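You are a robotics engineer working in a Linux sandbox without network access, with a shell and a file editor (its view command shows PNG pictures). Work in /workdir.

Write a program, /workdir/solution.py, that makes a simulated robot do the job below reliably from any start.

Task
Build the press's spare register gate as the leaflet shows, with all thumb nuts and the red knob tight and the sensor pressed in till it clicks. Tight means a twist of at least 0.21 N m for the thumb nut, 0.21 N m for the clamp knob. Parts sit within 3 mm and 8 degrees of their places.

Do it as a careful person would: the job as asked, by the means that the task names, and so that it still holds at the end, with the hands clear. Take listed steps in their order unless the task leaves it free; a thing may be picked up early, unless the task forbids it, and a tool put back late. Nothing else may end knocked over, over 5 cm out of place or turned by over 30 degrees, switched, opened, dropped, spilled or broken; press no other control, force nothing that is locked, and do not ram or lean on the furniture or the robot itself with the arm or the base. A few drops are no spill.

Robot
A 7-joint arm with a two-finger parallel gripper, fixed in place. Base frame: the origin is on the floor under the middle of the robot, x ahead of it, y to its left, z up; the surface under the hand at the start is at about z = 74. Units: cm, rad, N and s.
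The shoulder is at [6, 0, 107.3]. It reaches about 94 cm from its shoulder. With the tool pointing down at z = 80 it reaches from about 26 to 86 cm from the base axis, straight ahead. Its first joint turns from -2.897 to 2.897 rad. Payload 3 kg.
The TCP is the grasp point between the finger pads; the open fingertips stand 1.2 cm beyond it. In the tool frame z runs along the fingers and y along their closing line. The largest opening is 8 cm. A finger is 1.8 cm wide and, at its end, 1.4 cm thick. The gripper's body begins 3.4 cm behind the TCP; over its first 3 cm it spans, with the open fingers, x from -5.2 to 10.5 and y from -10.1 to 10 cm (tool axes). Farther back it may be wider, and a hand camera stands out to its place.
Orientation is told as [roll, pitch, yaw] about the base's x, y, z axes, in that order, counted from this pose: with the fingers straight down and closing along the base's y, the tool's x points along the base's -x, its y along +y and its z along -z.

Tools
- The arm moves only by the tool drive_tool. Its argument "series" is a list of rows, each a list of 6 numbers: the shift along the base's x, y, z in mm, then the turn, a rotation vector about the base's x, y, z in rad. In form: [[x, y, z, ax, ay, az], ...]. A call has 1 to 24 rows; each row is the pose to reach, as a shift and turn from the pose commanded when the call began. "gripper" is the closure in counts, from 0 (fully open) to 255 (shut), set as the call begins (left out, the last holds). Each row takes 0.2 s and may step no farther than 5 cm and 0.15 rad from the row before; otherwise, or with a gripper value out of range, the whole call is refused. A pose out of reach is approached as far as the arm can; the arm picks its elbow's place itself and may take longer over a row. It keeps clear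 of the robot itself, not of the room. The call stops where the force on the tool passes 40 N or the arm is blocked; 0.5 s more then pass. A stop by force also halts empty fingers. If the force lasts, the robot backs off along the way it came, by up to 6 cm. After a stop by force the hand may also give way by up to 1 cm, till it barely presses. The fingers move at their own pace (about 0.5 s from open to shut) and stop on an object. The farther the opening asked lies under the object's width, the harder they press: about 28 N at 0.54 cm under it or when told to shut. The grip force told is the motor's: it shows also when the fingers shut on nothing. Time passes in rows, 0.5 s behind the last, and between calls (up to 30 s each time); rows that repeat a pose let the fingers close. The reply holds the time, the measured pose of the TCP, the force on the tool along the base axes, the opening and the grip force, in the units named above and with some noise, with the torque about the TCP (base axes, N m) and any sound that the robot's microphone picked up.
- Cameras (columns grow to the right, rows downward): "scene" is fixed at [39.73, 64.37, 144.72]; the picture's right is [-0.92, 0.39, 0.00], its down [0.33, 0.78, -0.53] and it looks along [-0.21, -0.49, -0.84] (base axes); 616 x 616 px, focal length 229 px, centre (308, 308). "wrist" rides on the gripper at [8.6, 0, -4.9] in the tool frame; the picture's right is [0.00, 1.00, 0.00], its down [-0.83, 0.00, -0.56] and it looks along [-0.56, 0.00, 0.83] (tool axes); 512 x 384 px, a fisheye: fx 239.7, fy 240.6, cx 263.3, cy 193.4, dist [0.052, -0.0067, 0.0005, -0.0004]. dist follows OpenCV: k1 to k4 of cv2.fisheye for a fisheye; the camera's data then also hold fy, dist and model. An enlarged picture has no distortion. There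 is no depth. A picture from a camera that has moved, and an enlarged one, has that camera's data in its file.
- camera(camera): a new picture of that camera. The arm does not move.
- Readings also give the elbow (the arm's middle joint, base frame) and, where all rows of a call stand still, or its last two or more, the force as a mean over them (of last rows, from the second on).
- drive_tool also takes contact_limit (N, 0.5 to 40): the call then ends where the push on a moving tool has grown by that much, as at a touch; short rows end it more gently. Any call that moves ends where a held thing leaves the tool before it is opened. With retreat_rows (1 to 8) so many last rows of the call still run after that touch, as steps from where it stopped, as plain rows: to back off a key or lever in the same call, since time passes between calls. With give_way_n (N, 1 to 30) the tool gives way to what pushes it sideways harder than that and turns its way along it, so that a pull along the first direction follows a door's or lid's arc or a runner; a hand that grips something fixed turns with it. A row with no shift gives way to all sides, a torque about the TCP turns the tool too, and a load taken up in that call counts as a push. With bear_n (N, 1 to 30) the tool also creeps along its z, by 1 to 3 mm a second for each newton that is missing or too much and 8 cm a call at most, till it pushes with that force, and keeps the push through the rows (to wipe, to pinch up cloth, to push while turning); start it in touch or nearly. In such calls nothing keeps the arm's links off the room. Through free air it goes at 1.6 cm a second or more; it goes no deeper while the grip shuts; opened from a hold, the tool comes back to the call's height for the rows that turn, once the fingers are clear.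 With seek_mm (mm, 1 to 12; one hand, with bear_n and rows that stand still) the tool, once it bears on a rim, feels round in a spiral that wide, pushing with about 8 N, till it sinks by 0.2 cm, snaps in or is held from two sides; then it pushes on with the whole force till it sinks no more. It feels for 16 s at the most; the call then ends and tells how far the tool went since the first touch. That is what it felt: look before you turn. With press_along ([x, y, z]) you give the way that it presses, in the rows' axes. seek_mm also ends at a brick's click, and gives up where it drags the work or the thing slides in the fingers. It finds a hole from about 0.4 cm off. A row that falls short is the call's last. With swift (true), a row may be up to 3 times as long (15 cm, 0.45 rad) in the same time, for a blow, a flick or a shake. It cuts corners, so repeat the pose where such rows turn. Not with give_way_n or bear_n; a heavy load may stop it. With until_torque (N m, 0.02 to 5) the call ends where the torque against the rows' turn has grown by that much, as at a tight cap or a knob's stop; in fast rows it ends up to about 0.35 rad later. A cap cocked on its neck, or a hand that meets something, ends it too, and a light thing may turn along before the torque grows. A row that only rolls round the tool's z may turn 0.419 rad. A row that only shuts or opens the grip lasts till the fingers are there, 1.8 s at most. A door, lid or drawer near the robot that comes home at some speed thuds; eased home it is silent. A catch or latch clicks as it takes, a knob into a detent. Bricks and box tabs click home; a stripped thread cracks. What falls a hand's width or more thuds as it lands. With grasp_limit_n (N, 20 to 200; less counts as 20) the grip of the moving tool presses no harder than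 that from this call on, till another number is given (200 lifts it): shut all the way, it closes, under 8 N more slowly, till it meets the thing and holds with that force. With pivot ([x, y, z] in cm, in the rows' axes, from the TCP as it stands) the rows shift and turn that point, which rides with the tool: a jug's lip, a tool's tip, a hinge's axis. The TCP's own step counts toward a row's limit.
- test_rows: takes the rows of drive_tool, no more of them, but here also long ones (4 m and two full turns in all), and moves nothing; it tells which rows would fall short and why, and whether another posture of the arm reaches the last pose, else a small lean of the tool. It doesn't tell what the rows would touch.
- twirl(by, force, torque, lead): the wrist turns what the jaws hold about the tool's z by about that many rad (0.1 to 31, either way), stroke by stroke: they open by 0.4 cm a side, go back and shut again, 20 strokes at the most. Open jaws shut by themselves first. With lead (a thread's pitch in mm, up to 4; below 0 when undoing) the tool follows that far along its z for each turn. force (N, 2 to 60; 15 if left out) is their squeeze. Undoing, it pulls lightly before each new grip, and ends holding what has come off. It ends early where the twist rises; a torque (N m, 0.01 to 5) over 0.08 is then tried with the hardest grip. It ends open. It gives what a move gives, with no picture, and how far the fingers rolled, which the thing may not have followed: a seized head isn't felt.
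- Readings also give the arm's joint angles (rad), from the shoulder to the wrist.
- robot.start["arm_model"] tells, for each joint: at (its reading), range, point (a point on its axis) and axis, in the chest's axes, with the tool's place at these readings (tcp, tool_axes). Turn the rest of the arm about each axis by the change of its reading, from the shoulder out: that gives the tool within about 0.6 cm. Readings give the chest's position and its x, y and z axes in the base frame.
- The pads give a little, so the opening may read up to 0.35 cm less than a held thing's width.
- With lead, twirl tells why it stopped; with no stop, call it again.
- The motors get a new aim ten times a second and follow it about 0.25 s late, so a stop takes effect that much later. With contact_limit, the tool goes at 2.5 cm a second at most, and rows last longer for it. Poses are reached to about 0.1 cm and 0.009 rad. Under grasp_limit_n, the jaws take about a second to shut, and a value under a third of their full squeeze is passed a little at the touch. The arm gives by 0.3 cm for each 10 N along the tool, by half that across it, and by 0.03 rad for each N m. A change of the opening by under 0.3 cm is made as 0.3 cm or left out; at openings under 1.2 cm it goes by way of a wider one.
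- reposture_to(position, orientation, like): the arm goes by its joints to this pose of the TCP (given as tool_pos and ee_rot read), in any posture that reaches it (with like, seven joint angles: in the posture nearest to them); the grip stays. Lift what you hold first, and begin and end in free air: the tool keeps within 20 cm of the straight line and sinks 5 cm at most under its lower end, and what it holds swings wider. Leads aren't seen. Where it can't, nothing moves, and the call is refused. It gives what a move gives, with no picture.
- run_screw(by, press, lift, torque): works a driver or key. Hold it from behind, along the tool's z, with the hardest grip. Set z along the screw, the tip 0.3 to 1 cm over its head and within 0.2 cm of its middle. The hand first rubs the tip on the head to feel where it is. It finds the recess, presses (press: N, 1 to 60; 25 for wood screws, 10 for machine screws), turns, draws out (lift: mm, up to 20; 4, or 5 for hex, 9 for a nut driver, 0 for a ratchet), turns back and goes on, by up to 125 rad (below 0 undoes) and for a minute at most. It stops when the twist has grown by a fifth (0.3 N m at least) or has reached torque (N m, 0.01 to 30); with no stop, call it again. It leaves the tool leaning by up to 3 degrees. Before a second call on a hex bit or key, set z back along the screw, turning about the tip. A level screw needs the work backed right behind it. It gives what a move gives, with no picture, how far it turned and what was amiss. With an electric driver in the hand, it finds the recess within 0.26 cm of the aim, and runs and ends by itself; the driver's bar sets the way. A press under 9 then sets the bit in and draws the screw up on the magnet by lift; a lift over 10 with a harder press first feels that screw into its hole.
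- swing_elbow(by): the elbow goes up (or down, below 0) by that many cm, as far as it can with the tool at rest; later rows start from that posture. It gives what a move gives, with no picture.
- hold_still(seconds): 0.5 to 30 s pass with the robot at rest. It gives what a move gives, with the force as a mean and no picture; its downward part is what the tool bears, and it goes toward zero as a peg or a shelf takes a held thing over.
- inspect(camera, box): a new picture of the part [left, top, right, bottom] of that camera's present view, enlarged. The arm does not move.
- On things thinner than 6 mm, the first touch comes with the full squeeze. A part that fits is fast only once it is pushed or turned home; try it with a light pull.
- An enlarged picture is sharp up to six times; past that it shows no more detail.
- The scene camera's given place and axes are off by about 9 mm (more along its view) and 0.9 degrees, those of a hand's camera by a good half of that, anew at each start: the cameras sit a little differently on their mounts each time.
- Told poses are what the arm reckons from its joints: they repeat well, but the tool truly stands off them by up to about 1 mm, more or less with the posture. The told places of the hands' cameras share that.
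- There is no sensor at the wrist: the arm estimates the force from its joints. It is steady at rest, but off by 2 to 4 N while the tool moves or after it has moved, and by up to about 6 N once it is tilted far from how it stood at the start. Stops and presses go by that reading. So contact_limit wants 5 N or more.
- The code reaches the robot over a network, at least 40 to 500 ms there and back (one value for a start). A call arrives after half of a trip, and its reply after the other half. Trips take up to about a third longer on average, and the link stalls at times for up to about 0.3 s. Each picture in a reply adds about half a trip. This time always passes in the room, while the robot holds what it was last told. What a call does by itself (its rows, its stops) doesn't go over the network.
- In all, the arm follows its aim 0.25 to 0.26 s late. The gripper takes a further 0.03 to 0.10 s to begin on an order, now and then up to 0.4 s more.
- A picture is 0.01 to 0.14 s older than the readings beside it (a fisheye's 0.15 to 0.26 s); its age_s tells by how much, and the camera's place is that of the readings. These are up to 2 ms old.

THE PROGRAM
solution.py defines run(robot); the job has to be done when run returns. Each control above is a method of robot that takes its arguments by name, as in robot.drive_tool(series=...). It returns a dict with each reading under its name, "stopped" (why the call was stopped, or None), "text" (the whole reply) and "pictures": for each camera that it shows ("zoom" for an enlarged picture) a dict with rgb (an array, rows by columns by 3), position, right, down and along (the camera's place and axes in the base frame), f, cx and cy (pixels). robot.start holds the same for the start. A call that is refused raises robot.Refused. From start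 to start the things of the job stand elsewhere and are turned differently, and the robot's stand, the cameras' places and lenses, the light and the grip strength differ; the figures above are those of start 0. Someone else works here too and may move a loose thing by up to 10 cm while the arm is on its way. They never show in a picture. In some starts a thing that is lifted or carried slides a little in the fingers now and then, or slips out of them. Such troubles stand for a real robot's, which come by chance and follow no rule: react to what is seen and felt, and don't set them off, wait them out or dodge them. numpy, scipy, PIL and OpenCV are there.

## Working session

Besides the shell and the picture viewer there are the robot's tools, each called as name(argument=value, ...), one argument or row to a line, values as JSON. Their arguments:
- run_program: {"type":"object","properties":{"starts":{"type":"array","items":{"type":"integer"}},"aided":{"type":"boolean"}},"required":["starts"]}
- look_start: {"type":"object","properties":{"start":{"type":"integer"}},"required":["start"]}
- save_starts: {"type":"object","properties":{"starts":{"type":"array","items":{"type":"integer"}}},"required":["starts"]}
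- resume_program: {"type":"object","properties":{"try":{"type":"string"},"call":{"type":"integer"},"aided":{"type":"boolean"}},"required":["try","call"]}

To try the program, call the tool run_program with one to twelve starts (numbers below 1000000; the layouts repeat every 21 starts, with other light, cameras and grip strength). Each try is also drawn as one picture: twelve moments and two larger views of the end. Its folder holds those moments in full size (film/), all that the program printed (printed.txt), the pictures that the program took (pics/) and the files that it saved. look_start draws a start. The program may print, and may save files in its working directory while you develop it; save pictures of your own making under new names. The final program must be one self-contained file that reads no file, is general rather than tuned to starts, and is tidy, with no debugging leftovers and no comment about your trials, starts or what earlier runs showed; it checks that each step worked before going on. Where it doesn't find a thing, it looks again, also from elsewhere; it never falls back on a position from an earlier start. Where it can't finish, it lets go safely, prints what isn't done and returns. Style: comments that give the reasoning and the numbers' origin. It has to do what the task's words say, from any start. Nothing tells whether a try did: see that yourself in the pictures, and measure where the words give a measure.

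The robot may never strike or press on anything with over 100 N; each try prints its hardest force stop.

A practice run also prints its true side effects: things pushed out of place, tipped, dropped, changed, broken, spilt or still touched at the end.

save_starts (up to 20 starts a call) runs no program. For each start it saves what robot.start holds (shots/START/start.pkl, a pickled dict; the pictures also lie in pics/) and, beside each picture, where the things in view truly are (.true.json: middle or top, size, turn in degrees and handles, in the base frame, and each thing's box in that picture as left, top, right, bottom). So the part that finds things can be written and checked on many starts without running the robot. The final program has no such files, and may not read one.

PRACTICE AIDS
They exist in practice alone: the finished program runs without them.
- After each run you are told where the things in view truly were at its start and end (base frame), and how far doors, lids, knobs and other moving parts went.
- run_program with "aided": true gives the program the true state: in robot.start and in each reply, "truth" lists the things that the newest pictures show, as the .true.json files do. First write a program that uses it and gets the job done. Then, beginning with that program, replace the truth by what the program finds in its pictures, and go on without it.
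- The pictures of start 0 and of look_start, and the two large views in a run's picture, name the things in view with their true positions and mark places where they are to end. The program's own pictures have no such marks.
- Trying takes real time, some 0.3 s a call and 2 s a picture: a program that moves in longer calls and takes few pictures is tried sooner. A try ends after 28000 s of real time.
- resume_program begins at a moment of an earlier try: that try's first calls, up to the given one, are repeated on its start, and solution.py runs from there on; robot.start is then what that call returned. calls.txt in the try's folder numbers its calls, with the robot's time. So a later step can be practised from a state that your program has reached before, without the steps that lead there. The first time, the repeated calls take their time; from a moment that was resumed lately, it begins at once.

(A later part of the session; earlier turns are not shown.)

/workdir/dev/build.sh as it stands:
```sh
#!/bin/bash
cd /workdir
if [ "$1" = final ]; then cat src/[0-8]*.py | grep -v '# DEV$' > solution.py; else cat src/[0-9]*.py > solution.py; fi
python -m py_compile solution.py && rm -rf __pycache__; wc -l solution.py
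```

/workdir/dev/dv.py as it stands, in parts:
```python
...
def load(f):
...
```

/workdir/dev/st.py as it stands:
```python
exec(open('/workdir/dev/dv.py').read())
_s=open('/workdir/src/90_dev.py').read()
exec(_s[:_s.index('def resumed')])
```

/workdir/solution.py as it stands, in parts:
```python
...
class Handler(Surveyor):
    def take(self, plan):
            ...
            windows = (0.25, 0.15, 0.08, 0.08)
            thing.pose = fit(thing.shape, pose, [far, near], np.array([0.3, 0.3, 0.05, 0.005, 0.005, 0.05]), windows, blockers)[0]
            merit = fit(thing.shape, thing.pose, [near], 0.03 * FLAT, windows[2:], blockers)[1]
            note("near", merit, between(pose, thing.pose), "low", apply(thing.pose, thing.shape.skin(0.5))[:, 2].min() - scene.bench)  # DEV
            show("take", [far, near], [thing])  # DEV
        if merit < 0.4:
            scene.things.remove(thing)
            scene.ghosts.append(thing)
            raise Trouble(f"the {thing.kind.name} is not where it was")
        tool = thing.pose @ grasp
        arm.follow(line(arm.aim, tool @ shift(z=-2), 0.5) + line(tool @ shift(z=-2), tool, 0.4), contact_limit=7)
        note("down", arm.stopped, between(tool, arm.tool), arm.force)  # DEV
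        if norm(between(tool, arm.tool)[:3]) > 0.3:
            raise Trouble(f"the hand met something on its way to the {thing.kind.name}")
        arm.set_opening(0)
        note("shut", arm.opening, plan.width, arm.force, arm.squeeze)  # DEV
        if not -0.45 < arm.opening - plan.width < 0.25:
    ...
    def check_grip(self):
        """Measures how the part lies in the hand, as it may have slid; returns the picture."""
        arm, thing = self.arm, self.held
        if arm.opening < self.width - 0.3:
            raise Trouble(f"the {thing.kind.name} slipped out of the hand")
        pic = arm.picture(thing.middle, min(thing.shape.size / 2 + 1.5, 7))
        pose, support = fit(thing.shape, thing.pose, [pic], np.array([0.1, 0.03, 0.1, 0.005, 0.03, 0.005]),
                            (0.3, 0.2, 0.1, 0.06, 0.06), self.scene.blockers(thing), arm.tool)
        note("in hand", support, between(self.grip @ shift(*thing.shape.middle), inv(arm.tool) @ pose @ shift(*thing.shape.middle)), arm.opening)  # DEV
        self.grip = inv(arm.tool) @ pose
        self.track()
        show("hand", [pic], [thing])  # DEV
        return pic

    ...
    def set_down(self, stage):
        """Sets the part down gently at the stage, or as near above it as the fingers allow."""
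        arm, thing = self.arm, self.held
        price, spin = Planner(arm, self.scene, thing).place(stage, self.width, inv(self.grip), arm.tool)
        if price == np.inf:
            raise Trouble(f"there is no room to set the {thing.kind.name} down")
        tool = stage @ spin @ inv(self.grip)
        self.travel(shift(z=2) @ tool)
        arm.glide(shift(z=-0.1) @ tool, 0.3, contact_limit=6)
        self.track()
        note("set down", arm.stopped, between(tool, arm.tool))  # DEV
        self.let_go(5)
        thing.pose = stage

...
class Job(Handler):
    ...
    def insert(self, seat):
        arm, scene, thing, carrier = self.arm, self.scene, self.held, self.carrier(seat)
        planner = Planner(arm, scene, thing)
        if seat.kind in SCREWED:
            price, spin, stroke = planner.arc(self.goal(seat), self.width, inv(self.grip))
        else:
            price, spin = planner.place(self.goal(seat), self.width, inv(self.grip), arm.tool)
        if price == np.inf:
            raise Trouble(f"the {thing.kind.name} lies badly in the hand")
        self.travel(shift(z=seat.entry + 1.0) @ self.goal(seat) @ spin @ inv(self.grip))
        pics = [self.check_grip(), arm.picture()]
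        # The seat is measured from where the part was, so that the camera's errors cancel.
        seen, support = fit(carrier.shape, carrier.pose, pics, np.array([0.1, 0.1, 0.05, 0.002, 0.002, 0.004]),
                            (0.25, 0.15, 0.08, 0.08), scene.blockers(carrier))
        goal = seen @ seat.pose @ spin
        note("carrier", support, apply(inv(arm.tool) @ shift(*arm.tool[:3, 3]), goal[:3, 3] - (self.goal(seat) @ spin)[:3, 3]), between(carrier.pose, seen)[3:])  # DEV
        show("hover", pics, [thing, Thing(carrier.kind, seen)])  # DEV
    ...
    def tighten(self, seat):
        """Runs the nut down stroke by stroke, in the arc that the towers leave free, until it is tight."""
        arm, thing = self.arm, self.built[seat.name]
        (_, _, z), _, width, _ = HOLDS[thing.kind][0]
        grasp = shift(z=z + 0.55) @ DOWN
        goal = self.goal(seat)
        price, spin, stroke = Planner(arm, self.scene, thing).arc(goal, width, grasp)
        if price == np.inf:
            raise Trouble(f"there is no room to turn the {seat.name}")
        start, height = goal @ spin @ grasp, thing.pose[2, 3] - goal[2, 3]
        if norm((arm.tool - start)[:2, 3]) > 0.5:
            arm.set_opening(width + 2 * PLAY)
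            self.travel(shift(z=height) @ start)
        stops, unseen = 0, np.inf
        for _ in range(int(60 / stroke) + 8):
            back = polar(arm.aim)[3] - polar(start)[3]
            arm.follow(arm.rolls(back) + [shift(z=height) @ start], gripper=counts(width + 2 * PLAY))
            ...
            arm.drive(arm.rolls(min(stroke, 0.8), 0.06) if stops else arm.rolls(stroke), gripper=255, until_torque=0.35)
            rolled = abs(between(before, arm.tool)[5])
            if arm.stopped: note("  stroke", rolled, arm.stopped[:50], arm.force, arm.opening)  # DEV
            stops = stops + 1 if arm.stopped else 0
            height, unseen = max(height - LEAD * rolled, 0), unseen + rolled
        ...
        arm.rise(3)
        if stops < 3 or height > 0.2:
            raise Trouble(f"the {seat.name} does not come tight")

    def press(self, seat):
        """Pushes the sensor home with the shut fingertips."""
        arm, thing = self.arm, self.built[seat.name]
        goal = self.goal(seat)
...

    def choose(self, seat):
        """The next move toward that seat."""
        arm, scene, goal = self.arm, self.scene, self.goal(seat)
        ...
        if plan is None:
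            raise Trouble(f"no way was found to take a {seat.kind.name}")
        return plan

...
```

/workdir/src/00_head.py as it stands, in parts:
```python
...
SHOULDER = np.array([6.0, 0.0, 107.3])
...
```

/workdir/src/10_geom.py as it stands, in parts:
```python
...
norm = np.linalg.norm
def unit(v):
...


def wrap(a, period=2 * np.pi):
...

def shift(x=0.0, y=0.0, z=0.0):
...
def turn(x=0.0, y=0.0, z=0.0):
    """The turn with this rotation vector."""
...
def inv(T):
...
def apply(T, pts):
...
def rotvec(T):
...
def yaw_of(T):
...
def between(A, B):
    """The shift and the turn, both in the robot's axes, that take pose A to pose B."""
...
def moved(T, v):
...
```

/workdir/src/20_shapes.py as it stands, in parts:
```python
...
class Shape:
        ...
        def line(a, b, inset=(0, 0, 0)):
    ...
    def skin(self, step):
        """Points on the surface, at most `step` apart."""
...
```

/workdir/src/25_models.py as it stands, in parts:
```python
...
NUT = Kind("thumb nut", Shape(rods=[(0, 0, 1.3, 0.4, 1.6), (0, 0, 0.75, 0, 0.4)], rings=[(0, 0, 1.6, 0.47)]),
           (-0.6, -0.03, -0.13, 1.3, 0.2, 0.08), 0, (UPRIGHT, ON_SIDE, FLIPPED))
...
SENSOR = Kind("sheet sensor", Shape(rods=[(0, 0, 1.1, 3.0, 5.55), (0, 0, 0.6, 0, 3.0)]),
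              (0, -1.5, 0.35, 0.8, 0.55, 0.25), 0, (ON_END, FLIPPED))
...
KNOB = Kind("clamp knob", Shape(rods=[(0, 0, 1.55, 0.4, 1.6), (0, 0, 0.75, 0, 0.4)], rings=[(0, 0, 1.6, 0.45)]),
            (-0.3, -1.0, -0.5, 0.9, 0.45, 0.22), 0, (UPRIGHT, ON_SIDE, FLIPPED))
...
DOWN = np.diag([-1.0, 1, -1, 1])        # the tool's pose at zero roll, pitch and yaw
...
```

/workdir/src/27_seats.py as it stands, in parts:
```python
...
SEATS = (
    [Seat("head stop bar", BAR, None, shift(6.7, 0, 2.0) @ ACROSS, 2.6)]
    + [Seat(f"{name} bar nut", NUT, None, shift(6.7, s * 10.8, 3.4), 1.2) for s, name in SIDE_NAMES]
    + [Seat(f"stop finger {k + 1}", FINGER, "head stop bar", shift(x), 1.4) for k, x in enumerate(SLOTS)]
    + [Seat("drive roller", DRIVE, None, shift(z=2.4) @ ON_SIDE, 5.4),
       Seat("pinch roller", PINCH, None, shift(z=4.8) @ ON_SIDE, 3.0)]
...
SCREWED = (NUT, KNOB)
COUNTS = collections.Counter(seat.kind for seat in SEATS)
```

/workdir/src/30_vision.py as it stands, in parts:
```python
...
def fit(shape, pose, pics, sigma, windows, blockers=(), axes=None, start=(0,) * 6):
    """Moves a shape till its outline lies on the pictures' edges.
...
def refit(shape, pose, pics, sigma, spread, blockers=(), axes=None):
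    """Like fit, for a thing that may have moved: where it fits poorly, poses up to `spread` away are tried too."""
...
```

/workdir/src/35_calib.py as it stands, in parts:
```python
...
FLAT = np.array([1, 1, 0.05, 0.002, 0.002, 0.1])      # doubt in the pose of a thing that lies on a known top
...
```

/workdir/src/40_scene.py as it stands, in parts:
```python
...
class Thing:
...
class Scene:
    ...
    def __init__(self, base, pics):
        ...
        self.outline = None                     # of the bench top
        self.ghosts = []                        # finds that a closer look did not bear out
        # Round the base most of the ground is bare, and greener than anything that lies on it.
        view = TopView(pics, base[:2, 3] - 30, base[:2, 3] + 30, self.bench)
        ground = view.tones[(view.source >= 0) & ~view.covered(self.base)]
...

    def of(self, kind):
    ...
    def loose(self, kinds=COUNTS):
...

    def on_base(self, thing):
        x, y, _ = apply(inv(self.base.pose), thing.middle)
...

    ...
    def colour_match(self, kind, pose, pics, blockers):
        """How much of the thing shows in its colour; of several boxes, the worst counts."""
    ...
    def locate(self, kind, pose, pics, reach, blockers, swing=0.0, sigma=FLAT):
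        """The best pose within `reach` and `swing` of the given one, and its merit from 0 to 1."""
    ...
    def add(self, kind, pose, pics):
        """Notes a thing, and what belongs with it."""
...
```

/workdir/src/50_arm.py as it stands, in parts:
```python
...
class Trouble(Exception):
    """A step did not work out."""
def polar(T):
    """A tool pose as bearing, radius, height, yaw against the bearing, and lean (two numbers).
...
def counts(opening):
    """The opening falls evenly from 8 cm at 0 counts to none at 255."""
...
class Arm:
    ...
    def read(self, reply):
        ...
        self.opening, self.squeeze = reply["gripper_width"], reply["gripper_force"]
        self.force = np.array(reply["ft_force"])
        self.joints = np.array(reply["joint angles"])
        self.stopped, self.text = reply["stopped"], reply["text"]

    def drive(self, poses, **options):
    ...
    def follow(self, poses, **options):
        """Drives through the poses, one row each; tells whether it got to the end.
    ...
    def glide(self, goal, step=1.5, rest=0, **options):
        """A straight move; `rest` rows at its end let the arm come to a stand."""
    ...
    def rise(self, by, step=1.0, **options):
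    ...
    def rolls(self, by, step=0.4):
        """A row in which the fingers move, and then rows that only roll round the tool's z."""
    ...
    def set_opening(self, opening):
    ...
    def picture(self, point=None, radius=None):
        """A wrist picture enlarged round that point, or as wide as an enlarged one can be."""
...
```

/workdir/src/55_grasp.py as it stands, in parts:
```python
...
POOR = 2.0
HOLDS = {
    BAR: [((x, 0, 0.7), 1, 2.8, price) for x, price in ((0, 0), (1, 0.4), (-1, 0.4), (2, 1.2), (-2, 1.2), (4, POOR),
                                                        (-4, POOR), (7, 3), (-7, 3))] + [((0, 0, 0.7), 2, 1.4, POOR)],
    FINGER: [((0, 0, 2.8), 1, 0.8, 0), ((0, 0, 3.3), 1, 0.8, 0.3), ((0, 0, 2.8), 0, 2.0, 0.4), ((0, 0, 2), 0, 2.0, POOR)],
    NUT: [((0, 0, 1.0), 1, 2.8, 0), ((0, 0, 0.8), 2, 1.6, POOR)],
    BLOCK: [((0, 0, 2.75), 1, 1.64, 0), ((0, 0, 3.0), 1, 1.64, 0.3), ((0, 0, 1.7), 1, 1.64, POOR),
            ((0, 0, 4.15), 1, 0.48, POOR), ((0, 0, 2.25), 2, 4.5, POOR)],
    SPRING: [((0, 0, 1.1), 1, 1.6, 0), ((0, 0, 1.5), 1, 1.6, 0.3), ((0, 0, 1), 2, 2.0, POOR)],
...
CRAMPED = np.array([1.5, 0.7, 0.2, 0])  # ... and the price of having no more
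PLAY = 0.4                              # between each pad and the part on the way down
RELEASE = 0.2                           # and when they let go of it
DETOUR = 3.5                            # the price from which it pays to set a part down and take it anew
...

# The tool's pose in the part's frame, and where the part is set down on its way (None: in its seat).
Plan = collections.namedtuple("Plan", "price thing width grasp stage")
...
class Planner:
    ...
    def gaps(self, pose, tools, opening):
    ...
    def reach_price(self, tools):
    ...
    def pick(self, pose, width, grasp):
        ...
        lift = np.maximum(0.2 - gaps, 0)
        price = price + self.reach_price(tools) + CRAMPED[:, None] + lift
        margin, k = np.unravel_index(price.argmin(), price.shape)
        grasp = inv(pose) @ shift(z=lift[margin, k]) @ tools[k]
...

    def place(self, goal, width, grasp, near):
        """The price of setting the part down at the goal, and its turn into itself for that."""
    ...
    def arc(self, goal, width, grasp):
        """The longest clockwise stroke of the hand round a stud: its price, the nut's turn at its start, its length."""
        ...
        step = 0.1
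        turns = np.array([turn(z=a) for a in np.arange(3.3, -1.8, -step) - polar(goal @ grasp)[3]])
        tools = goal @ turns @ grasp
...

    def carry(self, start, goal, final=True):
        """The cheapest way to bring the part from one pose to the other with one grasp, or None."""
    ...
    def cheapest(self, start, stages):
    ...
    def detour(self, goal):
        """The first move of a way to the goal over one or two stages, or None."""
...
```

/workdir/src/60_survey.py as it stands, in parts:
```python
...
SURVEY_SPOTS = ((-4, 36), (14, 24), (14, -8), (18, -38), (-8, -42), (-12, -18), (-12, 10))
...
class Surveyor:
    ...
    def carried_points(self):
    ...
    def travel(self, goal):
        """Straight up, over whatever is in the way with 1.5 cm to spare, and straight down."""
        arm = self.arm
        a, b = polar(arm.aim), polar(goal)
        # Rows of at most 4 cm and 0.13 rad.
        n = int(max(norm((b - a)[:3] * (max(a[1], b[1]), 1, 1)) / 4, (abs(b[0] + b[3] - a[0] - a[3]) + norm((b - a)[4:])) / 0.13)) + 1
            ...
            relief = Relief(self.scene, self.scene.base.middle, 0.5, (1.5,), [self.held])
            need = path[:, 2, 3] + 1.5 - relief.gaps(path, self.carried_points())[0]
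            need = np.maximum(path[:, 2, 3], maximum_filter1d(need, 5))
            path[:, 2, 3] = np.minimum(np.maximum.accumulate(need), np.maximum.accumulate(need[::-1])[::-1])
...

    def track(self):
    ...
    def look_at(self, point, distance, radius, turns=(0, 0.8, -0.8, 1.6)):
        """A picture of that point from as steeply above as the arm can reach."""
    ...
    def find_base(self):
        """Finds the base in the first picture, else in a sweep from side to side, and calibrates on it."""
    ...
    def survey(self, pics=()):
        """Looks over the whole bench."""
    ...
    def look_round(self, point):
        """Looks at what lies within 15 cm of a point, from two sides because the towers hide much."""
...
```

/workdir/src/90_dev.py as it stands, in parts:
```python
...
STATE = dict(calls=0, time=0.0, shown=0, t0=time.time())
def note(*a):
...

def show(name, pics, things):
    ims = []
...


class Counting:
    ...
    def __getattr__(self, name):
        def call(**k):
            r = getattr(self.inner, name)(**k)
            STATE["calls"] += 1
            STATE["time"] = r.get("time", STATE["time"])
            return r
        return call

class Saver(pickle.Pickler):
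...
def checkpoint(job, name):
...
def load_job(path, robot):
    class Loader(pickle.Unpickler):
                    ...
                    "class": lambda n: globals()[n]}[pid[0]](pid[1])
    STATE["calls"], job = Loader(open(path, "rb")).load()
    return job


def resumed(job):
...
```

```bash
cd /workdir; cat > src/65_handle.py <<'E'


# ---------------------------------------------------------------- handling a part
def displacement(shape, A, B):
    """How far any point of the shape moves from one pose to the other."""
    return norm(apply(A, shape.skin(2.0)) - apply(B, shape.skin(2.0)), axis=1).max()


class Handler(Surveyor):
    def measure(self, thing, grasp):
        """Measures a part from two heights on the way down to it; tells whether it lies where it was known to."""
        arm, scene, known = self.arm, self.scene, thing.pose
        blockers = scene.blockers(thing)
        far = arm.picture(thing.middle, thing.shape.size / 2 + 3)
        thing.pose, merit = scene.locate(thing.kind, known, [far], 1.0, blockers, 0.1)
        note("far", merit, between(known, thing.pose))  # DEV
        if merit > 0.4:
            if displacement(thing.shape, known, thing.pose) > 0.5:
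                return False
            arm.glide(shift(z=2) @ thing.pose @ grasp @ shift(z=-2), 2.0, rest=2)
            near = arm.picture(thing.middle, thing.shape.size / 2 + 1)
            windows = (0.25, 0.15, 0.08, 0.08)
            sigma = np.array([0.3, 0.3, 0.05, 0.005, 0.005, 0.05])
            thing.pose = fit(thing.shape, thing.pose, [far, near], sigma, windows, blockers)[0]
            merit = fit(thing.shape, thing.pose, [near], 0.03 * FLAT, windows[2:], blockers)[1]
            note("near", merit, between(known, thing.pose), "low", apply(thing.pose, thing.shape.skin(0.5))[:, 2].min() - scene.bench, truly(thing))  # DEV
            show("take", [far, near], [thing])  # DEV
        if merit < 0.4:
            show("gone", [far], [thing])  # DEV
            scene.things.remove(thing)
            scene.ghosts.append(Thing(thing.kind, known))
            raise Trouble(f"the {thing.kind.name} is not where it was")
        return True

    def take(self, plan):
        """Grips the part and lifts it; returns False if it has moved so far that it needs a new plan."""
        arm, thing, grasp = self.arm, plan.thing, plan.grasp
        self.scene_of_work = thing.middle
        self.travel(shift(z=10) @ thing.pose @ grasp)
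        arm.set_opening(plan.width + 2 * PLAY)
        if not self.measure(thing, grasp):
            return False
        tool = thing.pose @ grasp
        arm.follow(line(arm.aim, tool @ shift(z=-2), 0.5) + line(tool @ shift(z=-2), tool, 0.4), contact_limit=7)
        note("down", arm.stopped, between(tool, arm.tool), arm.force)  # DEV
        there = norm(between(tool, arm.tool)[:3]) < 0.3
        if there:
            arm.set_opening(0)
        note("shut", arm.opening, plan.width, arm.force, arm.squeeze)  # DEV
        if not there or not -0.45 < arm.opening - plan.width < 0.25:
            self.scene.misses.append(tool)
            arm.set_opening(max(plan.width, arm.opening - PLAY) + 2 * PLAY)
            raise Trouble(f"the fingers did not get hold of the {thing.kind.name}")
        # The jaws centre and square the part; the rest of its pose in the hand is as measured.
        off = inv(arm.tool) @ tool
        self.held, self.width = thing, arm.opening
        self.grip = shift(off[0, 3], 0, off[2, 3]) @ turn(y=rotvec(off)[1]) @ inv(grasp)
        arm.rise(3, 0.8, rest=1)
        self.check_grip()
        return True

    def holding(self):
        return self.held is not None and self.arm.opening > self.width - 0.3

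    def check_grip(self):
        """Measures how the part lies in the hand; returns the picture."""
        arm, thing = self.arm, self.held
        self.track()
        if not self.holding():
            raise Trouble(f"the {thing.kind.name} slipped out of the hand")
        pic = arm.picture(thing.middle, min(thing.shape.size / 2 + 1.5, 7))
        # Between the pads a part can only slide, and that mostly downward, or swing about the closing line.
        axes, closing = np.eye(4), arm.tool[:3, 1]
        level = unit(np.cross(closing, (0, 0, 1)))
        axes[:3, :3] = np.c_[level, closing, np.cross(level, closing)]
        pose, support = refit(thing.shape, thing.pose, [pic], np.array([0.07, 0.03, 0.1, 0.005, 0.03, 0.005]),
                              (0.25, 0, 1.2, 0, 0.4, 0), self.scene.blockers(thing), axes)
        was, thing.pose = thing.pose, pose  # DEV
        note("in hand", support, apply(inv(axes), thing.middle - apply(was, thing.shape.middle)), between(was, pose)[3:] @ closing, arm.opening, truly(thing))  # DEV
        show("hand", [pic], [thing])  # DEV
        if support < 0.4:
            raise Trouble(f"the {thing.kind.name} cannot be made out in the hand")
        self.grip = inv(arm.tool) @ pose
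        self.track()
        return pic

    def let_go(self, rise):
        self.arm.set_opening(self.width + 0.1 + 2 * RELEASE)
        self.held = None
        self.arm.rise(rise, rest=2)

    def set_down(self, stage):
        """Sets the part down gently at the stage; tells whether the hand had room for that."""
        arm, thing = self.arm, self.held
        for _ in range(3):
            grip = self.grip
            price, spin = Planner(arm, self.scene, thing).place(stage, self.width, inv(grip), arm.tool)
            if price == np.inf:
                return False
            self.travel(shift(z=2) @ stage @ spin @ inv(grip))
            self.check_grip()
            if displacement(thing.shape, grip, self.grip) < 0.3:
                break
        self.touch_down(stage @ spin @ inv(self.grip))
        thing.pose = stage
        return True

    def touch_down(self, tool):
        self.arm.glide(shift(z=-0.1) @ tool, 0.3, contact_limit=6)
        self.track()
        note("set down", self.arm.stopped, between(tool, self.arm.tool))  # DEV
        self.let_go(5)

    def put_away(self):
        """Sets what the hand holds on a free spot of the bench, as it best can."""
        arm, thing = self.arm, self.held
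        planner = Planner(arm, self.scene, thing)
        stages = sorted(planner.stages(table=False),
                        key=lambda stage: planner.place(stage, self.width, inv(self.grip), arm.tool)[0])
        if not stages:
            raise Trouble(f"there is no room to set the {thing.kind.name} down")
        try:
            self.check_grip()
            if self.set_down(stages[0]):
                return
        except Trouble:
            if not self.holding():
                raise
        # Its pose in the hand is unknown or awkward: the hand keeps its lean and goes down till it touches.
        low = apply(arm.tool, self.carried_points())[:, 2].min()
        tool = shift(*(apply(stages[0], thing.shape.middle) - thing.middle)[:2], self.scene.bench - low) @ arm.tool
        self.travel(shift(z=3) @ tool)
        self.touch_down(shift(z=-1) @ tool)

    def lower(self, goal, gap):
        """Lowers the part to within `gap` of the goal, feeling for the way in where it meets a rim."""
        arm, thing = self.arm, self.held

        def home():
            self.track()
            return thing.middle[2] - apply(goal, thing.shape.middle)[2] < gap

        tool = goal @ inv(self.grip)
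        for first in (True, False):
            arm.glide(shift(*(arm.aim - tool)[:2, 3], -0.1) @ tool, 0.25, contact_limit=6)
            note("lowered", arm.stopped is None, between(tool, arm.tool), arm.force)  # DEV
            if not home():
                self.check_grip()           # it may have slid, and so be lower than it seems
            if first and not home():
                arm.drive([arm.aim] * 2, bear_n=7, seek_mm=3, press_along=[0, 0, -1])
                note("sought", (arm.stopped or "")[:20], between(tool, arm.tool), arm.force)  # DEV
            if home():
                return True
        return False
E
cat > src/70_job.py <<'E'


# ---------------------------------------------------------------- the job
LEAD = 0.125 / (2 * np.pi)      # cm per rad, measured on the studs
TWIST = 0.35                    # N m: the 0.21 asked for, and the error of the arm's reading
# How far over its seat a part is let go: nuts where they meet the thread, the sensor on its catch.
WAITING = {NUT: 0.85, KNOB: 0.85, SENSOR: 1.0}
ATTEMPTS = 8                    # for each step


class Job(Handler):
    def __init__(self, robot):
        super().__init__(robot)
        self.built = {}                 # seat's name: the thing in it
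        self.done = set()               # the seats whose parts are also made fast, where they need to be
        self.scene_of_work = None

    def carrier(self, seat):
        return self.scene.base if seat.on is None else self.built[seat.on]

    def goal(self, seat):
        return self.carrier(seat).pose @ seat.pose

    def note_seated(self, seat, thing):
        thing.seated, self.built[seat.name] = True, thing

    def forget(self, seat):
        self.scene.things.remove(self.built.pop(seat.name))
        self.done.discard(seat.name)

    def sits(self, seat, thing, pics):
        """Measures the thing in these pictures, and tells whether they show it in that seat."""
        goal, blockers = self.goal(seat), self.scene.blockers(thing)
        pose, support = refit(thing.shape, thing.pose, pics, np.array([0.1, 0.1, 0.07, 0.02, 0.02, 0.02]),
                              (0.25, 0.25, 1.3, 0, 0, 0), blockers)
        x, y, z = apply(pose, thing.shape.middle) - apply(goal, thing.shape.middle)
        colour = self.scene.colour_match(thing.kind, pose, pics, blockers)
        note("sits", seat.name, support, colour, np.array([x, y, z]), between(goal, pose)[3:], truly(Thing(thing.kind, pose)))  # DEV
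        show("sits", pics, [Thing(thing.kind, pose)])  # DEV
        high = 0.25 + (0 if seat.name in self.done else WAITING.get(seat.kind, 0))
        # The task allows 3 mm and 8 degrees.
        if support < 0.5 or colour < 0.2 or np.hypot(x, y) > 0.3 or not -0.3 < z < high or norm(between(goal, pose)[3:5]) > 0.14:
            return False
        thing.pose = pose
        return True

    def close_look(self, seat):
        """Pictures of a seat from in front of the gate and from behind it."""
        point = apply(self.goal(seat), seat.kind.shape.middle)
        ahead = yaw_of(self.scene.base.pose) - np.arctan2(point[1], point[0] - SHOULDER[0])
        pics = [self.look_at(point, 20, seat.kind.shape.size / 2 + 3, wrap(ahead + way + np.array([0, 0.5, -0.5, 1, -1])))
                for way in (0, np.pi)]
        return [pic for pic in pics if pic]

    def insert(self, seat):
        """Brings the part in the hand over its seat, lowers it in and lets go."""
        arm, scene, thing, carrier = self.arm, self.scene, self.held, self.carrier(seat)
        self.scene_of_work = self.goal(seat)[:3, 3]
        for _ in range(4):
            planner, grip = Planner(arm, scene, thing), self.grip
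            if seat.kind in SCREWED:
                price, spin, stroke = planner.arc(self.goal(seat), self.width, inv(grip))
            else:
                price, spin = planner.place(self.goal(seat), self.width, inv(grip), arm.tool)
            if price == np.inf:
                raise Trouble(f"the {thing.kind.name} lies badly in the hand")
            self.travel(shift(z=seat.entry + 1.0) @ self.goal(seat) @ spin @ inv(grip))
            pics = [self.check_grip()]
            if displacement(thing.shape, grip, self.grip) > 0.3:
                continue
            # The seat is measured from where the part was, so that the camera's errors cancel.
            pics.append(arm.picture())
            seen, support = fit(carrier.shape, carrier.pose, pics, np.array([0.1, 0.1, 0.05, 0.002, 0.002, 0.004]),
                                (0.25, 0.15, 0.08, 0.08), scene.blockers(carrier))
            goal = seen @ seat.pose @ spin
            note("carrier", support, goal[:3, 3] - (self.goal(seat) @ spin)[:3, 3], between(carrier.pose, seen)[3:])  # DEV
            show("hover", pics, [thing, Thing(carrier.kind, seen)])  # DEV
            arm.glide(shift(z=seat.entry + 0.25) @ goal @ inv(self.grip), 0.3, rest=2)
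            if self.lower(shift(z=WAITING.get(seat.kind, 0)) @ goal, 0.2):
                break
        else:
            raise Trouble(f"the {thing.kind.name} does not go in")
        if seat.kind in SCREWED:            # a first stroke under a light push starts it on the thread
            arm.drive(arm.rolls(stroke), bear_n=6)
        self.let_go(0 if seat.kind in SCREWED else 3)
        thing.pose = shift(z=WAITING.get(seat.kind, 0)) @ goal @ inv(spin)
        after = arm.picture(thing.middle, min(thing.shape.size / 2 + 2, 9))
        if not (self.sits(seat, thing, [after]) or self.sits(seat, thing, self.close_look(seat))):
            scene.things.remove(thing)
            raise Trouble(f"the {thing.kind.name} is not in its seat")
        self.note_seated(seat, thing)

    def tighten(self, seat):
        """Runs the nut down stroke by stroke, in the arc that the towers leave free, until it is tight."""
        arm, thing, goal = self.arm, self.built[seat.name], self.goal(seat)
        (_, _, z), _, width, _ = HOLDS[thing.kind][0]
        grasp = shift(z=z + 0.55) @ DOWN
        price, spin, stroke = Planner(arm, self.scene, thing).arc(goal, width, grasp)
        if price == np.inf:
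            raise Trouble(f"there is no room to turn the {seat.name}")
        start, height = goal @ spin @ grasp, max(thing.pose[2, 3] - goal[2, 3], 0)
        if norm((arm.tool - start)[:2, 3]) > 0.5 or arm.tool[2, 3] > start[2, 3] + height + 0.5:
            arm.set_opening(width + 2 * PLAY)
            self.travel(shift(z=height) @ start)
        stops, turned, unseen = 0, 0, 0
        while stops < 3 and turned < 90:    # twice the thread's length
            back = polar(arm.aim)[3] - polar(start)[3]
            arm.follow(arm.rolls(back) + [shift(z=height) @ start], gripper=counts(width + 2 * PLAY))
            if stops: note("  open", arm.torque)  # DEV
            if stops or unseen > 10:
                thing.pose, unseen = shift(z=height) @ goal, 0
                if not self.sits(seat, thing, [arm.picture(thing.middle, 3)]):
                    self.forget(seat)
                    raise Trouble(f"the {seat.name} is not on its stud")
                height = max(thing.pose[2, 3] - goal[2, 3], 0)
            before, slow = arm.tool, stops or height < 0.25
            if slow or (turned > 10 and height > 0.7):
                arm.set_opening(0)
            if slow:                        # a fast stroke would be stopped late, and might strip the thread
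                arm.drive(arm.rolls(min(stroke, 2.2), 0.1), until_torque=TWIST)
            elif turned > 10 and height > 0.7:          # it has not taken the thread yet
                arm.drive(arm.rolls(stroke), bear_n=6)
            else:
                arm.drive(arm.rolls(stroke), gripper=255, until_torque=TWIST)
            rolled = abs(between(before, arm.tool)[5])
            if arm.stopped: note("  stroke", rolled, arm.stopped[:30], arm.force, arm.torque, arm.opening, "sound" in arm.text and arm.text)  # DEV
            stops = stops + 1 if arm.stopped and "torque" in arm.stopped and arm.opening > width - 0.45 else 0
            height, turned, unseen = max(height - LEAD * rolled, 0), turned + max(rolled, 0.5), unseen + rolled
            start = shift(*0.3 * (arm.tool - start)[:2, 3]) @ start        # the stud pulls the hand to its axis
        arm.set_opening(width + 2 * PLAY)
        note("  open", arm.torque, turned, stroke)  # DEV
        arm.rise(3)
        if stops < 3 or height > 0.25:
            raise Trouble(f"the {seat.name} does not come tight")

    def press(self, seat):
        """Pushes the sensor home with the shut fingertips."""
        arm, thing, goal = self.arm, self.built[seat.name], self.goal(seat)
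        grasp = shift(z=thing.shape.high[2] + 1.2) @ DOWN
        price, spin = Planner(arm, self.scene, thing).place(goal, 0, grasp, arm.tool)
        if price == np.inf:
            raise Trouble("the hand cannot get over the sensor")
        tool = goal @ spin @ grasp
        arm.set_opening(0)
        self.travel(shift(z=2) @ tool)
        arm.glide(shift(z=-1.5) @ tool, 0.15, contact_limit=32)
        note("pressed", between(tool, arm.tool), arm.force, arm.text)  # DEV
        arm.glide(shift(z=3) @ tool, 1.0, rest=2)
        thing.pose = goal
        self.sits(seat, thing, [arm.picture(thing.middle, 4)])

    def choose(self, seat):
        """The next move toward that seat."""
        arm, scene, goal = self.arm, self.scene, self.goal(seat)
        planners = [Planner(arm, scene, thing) for thing in scene.loose([seat.kind])]
        plan = min(filter(None, (p.carry(p.thing.pose, goal) for p in planners)), key=lambda p: p.price, default=None)
        if plan is None or plan.price > DETOUR:
            plan = next(filter(None, (p.detour(goal) for p in planners)), plan)
        # A part that lies on the base would be in the way, or be shut in by the rollers.
        for thing in scene.loose():
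            if scene.on_base(thing) and not (plan and plan.thing is thing):
                planner = Planner(arm, scene, thing)
                if away := planner.cheapest(thing.pose, planner.stages(table=False)):
                    return away
        if plan is None:
            raise Trouble(f"no way was found to take a {seat.kind.name}")
        return plan

    def install(self, seat):
        for _ in range(8):
            if seat.name in self.built:
                break
            plan = self.choose(seat)
            note("plan", plan.thing.kind.name, plan.price, plan.thing.middle, "pitch", np.degrees(np.arccos(-(plan.thing.pose @ plan.grasp)[2, 2])), plan.stage is not None and plan.stage[:3, 3])  # DEV
            if not self.take(plan):
                continue
            if plan.stage is None:
                self.insert(seat)
            elif not self.set_down(plan.stage):
                self.put_away()
        if seat.name not in self.built:
            raise Trouble(f"no {seat.kind.name} came to lie so that it could be put in")
        if seat.kind in SCREWED:
            self.tighten(seat)
        if seat.kind is SENSOR:
            self.press(seat)
        self.done.add(seat.name)

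    def free_hand(self):
        """Leaves the hand empty and out of touch."""
        self.track()
        if self.held is not None and not self.holding():
            self.scene_of_work = self.held.middle
            self.scene.things.remove(self.held)
            self.held = None
        self.arm.rise(4, contact_limit=15)
        if self.held is not None:
            thing = self.held
            self.put_away()
            self.scene_of_work = thing.middle

    def recover(self, seat):
        """After a mishap: frees the hand and finds out where things are now, looking ever more widely."""
        scene = self.scene
        self.free_hand()
        self.arm.set_opening(8)
        if self.scene_of_work is not None:
            if seat.name not in self.built and scene.missing(seat.kind) and norm((self.scene_of_work - self.goal(seat)[:3, 3])[:2]) < 3:
                thing = Thing(seat.kind, self.goal(seat))
                if self.sits(seat, thing, self.close_look(seat)):       # it fell into its seat
                    scene.things.append(thing)
                    self.note_seated(seat, thing)
            self.look_round(self.scene_of_work)
        self.search()

    def persist(self, seat):
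        for attempt in range(ATTEMPTS):
            try:
                if attempt:
                    self.recover(seat)
                return self.install(seat)
            except Trouble as trouble:
                print(f"{seat.name}: {trouble}")
        raise Trouble(f"the {seat.name} failed {ATTEMPTS} times")

    def review(self):
        """Looks the gate over, and forgets the parts that are no longer in their seats."""
        middle = apply(self.scene.base.pose, (0, 0, 6))
        self.arm.set_opening(8)
        pics = [self.look_at(middle, 30, 16, turns) for turns in ((0, -0.8), (1.6, 0.8), (3.0, 2.4))]
        for seat in SEATS:
            if not self.sits(seat, self.built[seat.name], [pic for pic in pics if pic]):
                note("DOUBT", seat.name, self.sits(seat, self.built[seat.name], self.close_look(seat)))  # DEV

    def build(self):
        if self.scene is None:
            self.survey(self.find_base())
            self.search()
        for seat in SEATS:
            if seat.name not in self.done:
                checkpoint(self, seat.name)  # DEV
                self.persist(seat)
        checkpoint(self, "review")  # DEV
        self.review()


def run(robot):
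    job = Job(robot)
    job = resumed(job)  # DEV
    job.build()
E
python - <<'E'
s=open('src/40_scene.py').read()
s=s.replace('''        self.ghosts = []                        # finds that a closer look did not bear out
''','''        self.ghosts = []                        # finds that a closer look did not bear out
        self.misses = []                        # tool poses at which a grasp failed
''')
s=s.replace('''    def on_base(self, thing):''','''    def missing(self, *kinds):
        return sum(COUNTS[kind] - len(self.of(kind)) for kind in kinds)

    def on_base(self, thing):''')
open('src/40_scene.py','w').write(s)
s=open('src/55_grasp.py').read()
s=s.replace('''        price = price + self.reach_price(tools) + CRAMPED[:, None] + lift
''','''        for miss in self.scene.misses:
            price += [1.5 * (norm(between(miss, T) * (1, 1, 1, 3, 3, 3)) < 1) for T in tools]
        price = price + self.reach_price(tools) + CRAMPED[:, None] + lift
''')
s=s.replace("np.arange(3.3, -1.8, -step)","np.arange(3.5, -1.95, -step)")
s=s.replace("((0, 0, 2.75), 1, 1.64, 0), ((0, 0, 3.0), 1, 1.64, 0.3), ((0, 0, 1.7), 1, 1.64, POOR)","((0, 0, 2.75), 1, 1.68, 0), ((0, 0, 3.05), 1, 1.68, 0.3), ((0, 0, 1.7), 1, 1.68, POOR)")
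s=s.replace("((0, 0, 4.15), 1, 0.48, POOR)","((0, 0, 4.15), 1, 0.6, POOR)")
open('src/55_grasp.py','w').write(s)
s=open('src/50_arm.py').read()
s=s.replace('''        self.force = np.array(reply["ft_force"])
''','''        self.force, self.torque = np.array(reply["ft_force"]), np.array(reply["torque"])
''')
open('src/50_arm.py','w').write(s)
s=open('src/60_survey.py').read()
s=s.replace('''            need = path[:, 2, 3] + 1.5 - relief.gaps(path, self.carried_points())[0]
''','''            relief.widened[0] = np.maximum(relief.widened[0], self.scene.bench + 3.5)
            need = path[:, 2, 3] + 1.5 - relief.gaps(path, self.carried_points())[0]
''')
s=s.replace('''        """Straight up, over whatever is in the way with 1.5 cm to spare, and straight down."""''','''        """Straight up, over whatever is in the way with 1.5 cm to spare, and straight down.

        It also keeps 5 cm over the bench, higher than any part that someone may have moved.
        """''')
s+='''
    def search(self):
        """Looks ever more widely for as long as any part is missing."""
        scene = self.scene
        if scene.missing(*COUNTS):
            self.survey()
        if scene.missing(*COUNTS):
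            scene.ghosts = []
        for spot in ((0, 8), (0, -8)) + SURVEY_SPOTS:
            if scene.missing(*COUNTS):
                self.look_round(apply(scene.base.pose, (*spot, 0)))
'''
open('src/60_survey.py','w').write(s)
s=open('src/90_dev.py').read()
s=s.replace('''def show(name''','''def truly(thing):
    ts = [t for t in STATE.get("truth") or [] if t["name"] == thing.kind.name]
    if not ts: return ""
    t = min(ts, key=lambda t: norm(t["centre"] - thing.middle))
    return f"T{np.round(t['centre'] - thing.middle, 2)} {t.get('tilt')}"


def show(name''')
s=s.replace('''            STATE["calls"] += 1
''','''            STATE["calls"] += 1
            if r.get("truth"): STATE["truth"] = r["truth"]["things"] if isinstance(r["truth"], dict) else r["truth"]
            if "sound" in r.get("text", "").lower() or "click" in r.get("text", ""): note("SOUND", r["text"][-200:])
''')
s=s.replace('''    STATE["calls"], job = Loader(open(path, "rb")).load()
''','''    STATE["calls"], job = Loader(open(path, "rb")).load()
    job.__dict__.setdefault("done", set(job.built)); job.__dict__.setdefault("scene_of_work", None); job.scene.__dict__.setdefault("misses", [])
''')
open('src/90_dev.py','w').write(s)
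E
dev/build.sh; echo /workdir/runs/018_start8/state397.pkl > dev/resume.txt; head -3 runs/018_start8/calls.txt; sed -n 395,399p runs/018_start8/calls.txt
```

```text
1875 solution.py
1 4.6 s drive_tool
2 4.7 s inspect
3 8.3 s drive_tool
395 638.3 s drive_tool
396 639.9 s drive_tool
397 640.0 s inspect
398 644.5 s drive_tool
399 645.5 s drive_tool
```

resume_program(
  try="018_start8",
  call=397,
  aided=true,
)

```text
start 8: the program ran to its end; ended at 1456 s after 436 calls; force stops 1, the hardest at 40 N; side effects: none; picture: runs/019_start8/film.png
truly, at the start (base frame, cm): drive roller middle [8.2, 66.6, 76.6], turned 49.0 degrees; pinch roller middle [3.7, 70.5, 76.6], turned 49.0 degrees; bridge bar middle [18.4, 64.4, 74.6], turned 44.0 degrees; head stop bar middle [19.8, 53.3, 74.7], turned 46.0 degrees; stop finger middle [58.7, 35.8, 76.6], turned -32.0 degrees; stop finger middle [63.5, 32.8, 76.6], turned -32.0 degrees; stop finger middle [68.2, 29.8, 76.6], turned -32.0 degrees; stop finger middle [73.0, 26.8, 76.6], turned -32.0 degrees; bearing block middle [52.5, 49.1, 76.2], turned -140.0 degrees; pinch spring middle [60.6, 10.0, 75.0], turned -93.0 degrees; bearing block middle [40.4, 22.8, 76.2], turned 22.0 degrees; pinch spring middle [36.0, 16.5, 75.0], turned 40.0 degrees; side guide middle [56.6, 21.0, 74.7], turned 42.0 degrees; jogger pad middle [56.3, 1.5, 75.1], turned 57.0 degrees; clamp knob middle [52.8, 13.6, 74.8], turned -150.0 degrees; sheet sensor middle [47.3, 25.9, 75.1], turned 0.0 degrees
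truly, at the end (base frame, cm): drive roller middle [37.2, 44.2, 76.4], turned -45.0 degrees; pinch roller middle [37.2, 44.2, 78.8], turned -45.0 degrees; bridge bar middle [35.7, 42.7, 85.5], turned -45.0 degrees; head stop bar middle [41.9, 49.0, 76.7], turned -45.0 degrees; stop finger middle [46.1, 44.7, 78.0], turned -45.0 degrees; stop finger middle [43.3, 47.5, 78.0], turned -45.0 degrees; stop finger middle [40.5, 50.4, 78.0], turned -46.0 degrees; stop finger middle [37.7, 53.2, 78.0], turned -45.0 degrees; bearing block middle [29.4, 51.9, 81.6], turned -135.0 degrees; pinch spring middle [29.4, 52.0, 83.8], turned -48.0 degrees; bearing block middle [44.8, 36.4, 81.6], turned -135.0 degrees; pinch spring middle [44.8, 36.5, 83.8], turned 131.0 degrees; side guide middle [39.5, 30.5, 78.3], turned 134.0 degrees; jogger pad middle [23.3, 46.5, 78.7], turned 135.0 degrees; clamp knob middle [37.9, 28.8, 79.8], turned -145.0 degrees; sheet sensor middle [34.5, 41.4, 85.9], turned -99.0 degrees
 [ 0.004  0.01  -0.005] T[-0.   -0.11 -0.03] 0
[810 1399s] sits stop finger 3 0.787 0.681 [ 0.033  0.024 -0.12 ] [ 0.015 -0.011  0.001] T[-0.01 -0.04 -0.05] 0
[810 1399s] sits stop finger 4 0.757 0.427 [ 0.049  0.04  -0.136] [ 0.012 -0.009 -0.002] T[-0.01 -0.1  -0.04] 0
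[810 1399s] sits drive roller 0.926 0.005 [0.084 0.    0.062] [-0.    -0.003 -0.001] T[-0.02 -0.06 -0.09] 11
[812 1404s] sits drive roller 0.89 0.166 [ 0.07  -0.019  0.022] [-0.001 -0.004  0.002] T[-0.01 -0.04 -0.06] 11
[812 1404s] DOUBT drive roller False
[812 1404s] sits pinch roller 0.805 0.44 [ 0.056 -0.025  0.022] [ 0.012  0.003 -0.002] T[ 0.01 -0.03 -0.06] 11
[812 1404s] sits left block 0.0 0.221 [-0.105  0.099  0.005] [-0.018 -0.009 -0.004] T[ 0.06 -0.18 -0.09] 0
[817 1415s] sits left block 0.0 0.0 [-0.105  0.099  0.005] [-0.018 -0.009 -0.004] T[ 0.06 -0.18 -0.09] 0
[817 1415s] DOUBT left block False
[817 1415s] sits right block 0.0 0.798 [-0.051 -0.009 -0.026] [ 0.001 -0.006  0.005] T[ 0.02 -0.12 -0.05] 0
[821 1425s] sits right block 0.0 0.0 [-0.051 -0.009 -0.026] [ 0.001 -0.006  0.005] T[ 0.02 -0.12 -0.05] 0
[821 1425s] DOUBT right block False
[821 1425s] sits left spring 0.0 0.0 [ 0.023 -0.105 -0.013] [0.014 0.009 0.   ] T[ 0.06 -0.01 -0.03] 0
[825 1435s] sits left spring 0.0 0.0 [ 0.023 -0.105 -0.013] [0.014 0.009 0.   ] T[ 0.06 -0.01 -0.03] 0
[825 1435s] DOUBT left spring False
[825 1435s] sits right spring 0.0 0.0 [0.004 0.015 0.046] [ 0.004  0.001 -0.001] T[ 0.03 -0.04 -0.05] 0
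[829 1445s] sits right spring 0.0 0.0 [0.004 0.015 0.046] [ 0.004  0.001 -0.001] T[ 0.03 -0.04 -0.05] 0
[829 1445s] DOUBT right spring False
[829 1445s] sits bridge bar 0.909 0.66 [ 0.017 -0.08   0.031] [ 0.02  -0.017 -0.003] T[-0.04 -0.06 -0.06] 0
[829 1445s] sits left bridge nut 0.795 0.837 [-0.014 -0.005  0.078] [-0.    -0.002 -0.   ] 
[829 1445s] sits right bridge nut 0.909 0.889 [-0.015  0.015  0.103] [ 0.007 -0.006  0.   ] 
[829 1445s] sits sheet sensor 0.797 0.83 [ 0.001 -0.022 -0.121] [-0.027  0.02   0.002] T[ 0.05 -0.07  0.13] 0
[829 1445s] sits jogger pad 0.855 0.97 [-0.033 -0.025  0.006] [ 0.012  0.001 -0.002] T[-0.02 -0.09 -0.04] 0
[829 1445s] sits side guide 0.855 0.891 [0.014 0.006 0.019] [ 0.001 -0.007 -0.024] T[ 0.04  0.03 -0.05] 0
[829 1445s] sits clamp knob 0.696 0.948 [0.01  0.041 0.35 ] [-0.003  0.001  0.   ] T[ 0.01 -0.15 -0.38] 0
[833 1455s] sits clamp knob 0.605 0.934 [ 0.012  0.023 -0.074] [-0.003 -0.002  0.   ] T[ 0.   -0.13  0.05] 0
[833 1455s] DOUBT clamp knob True
real 1275s
```

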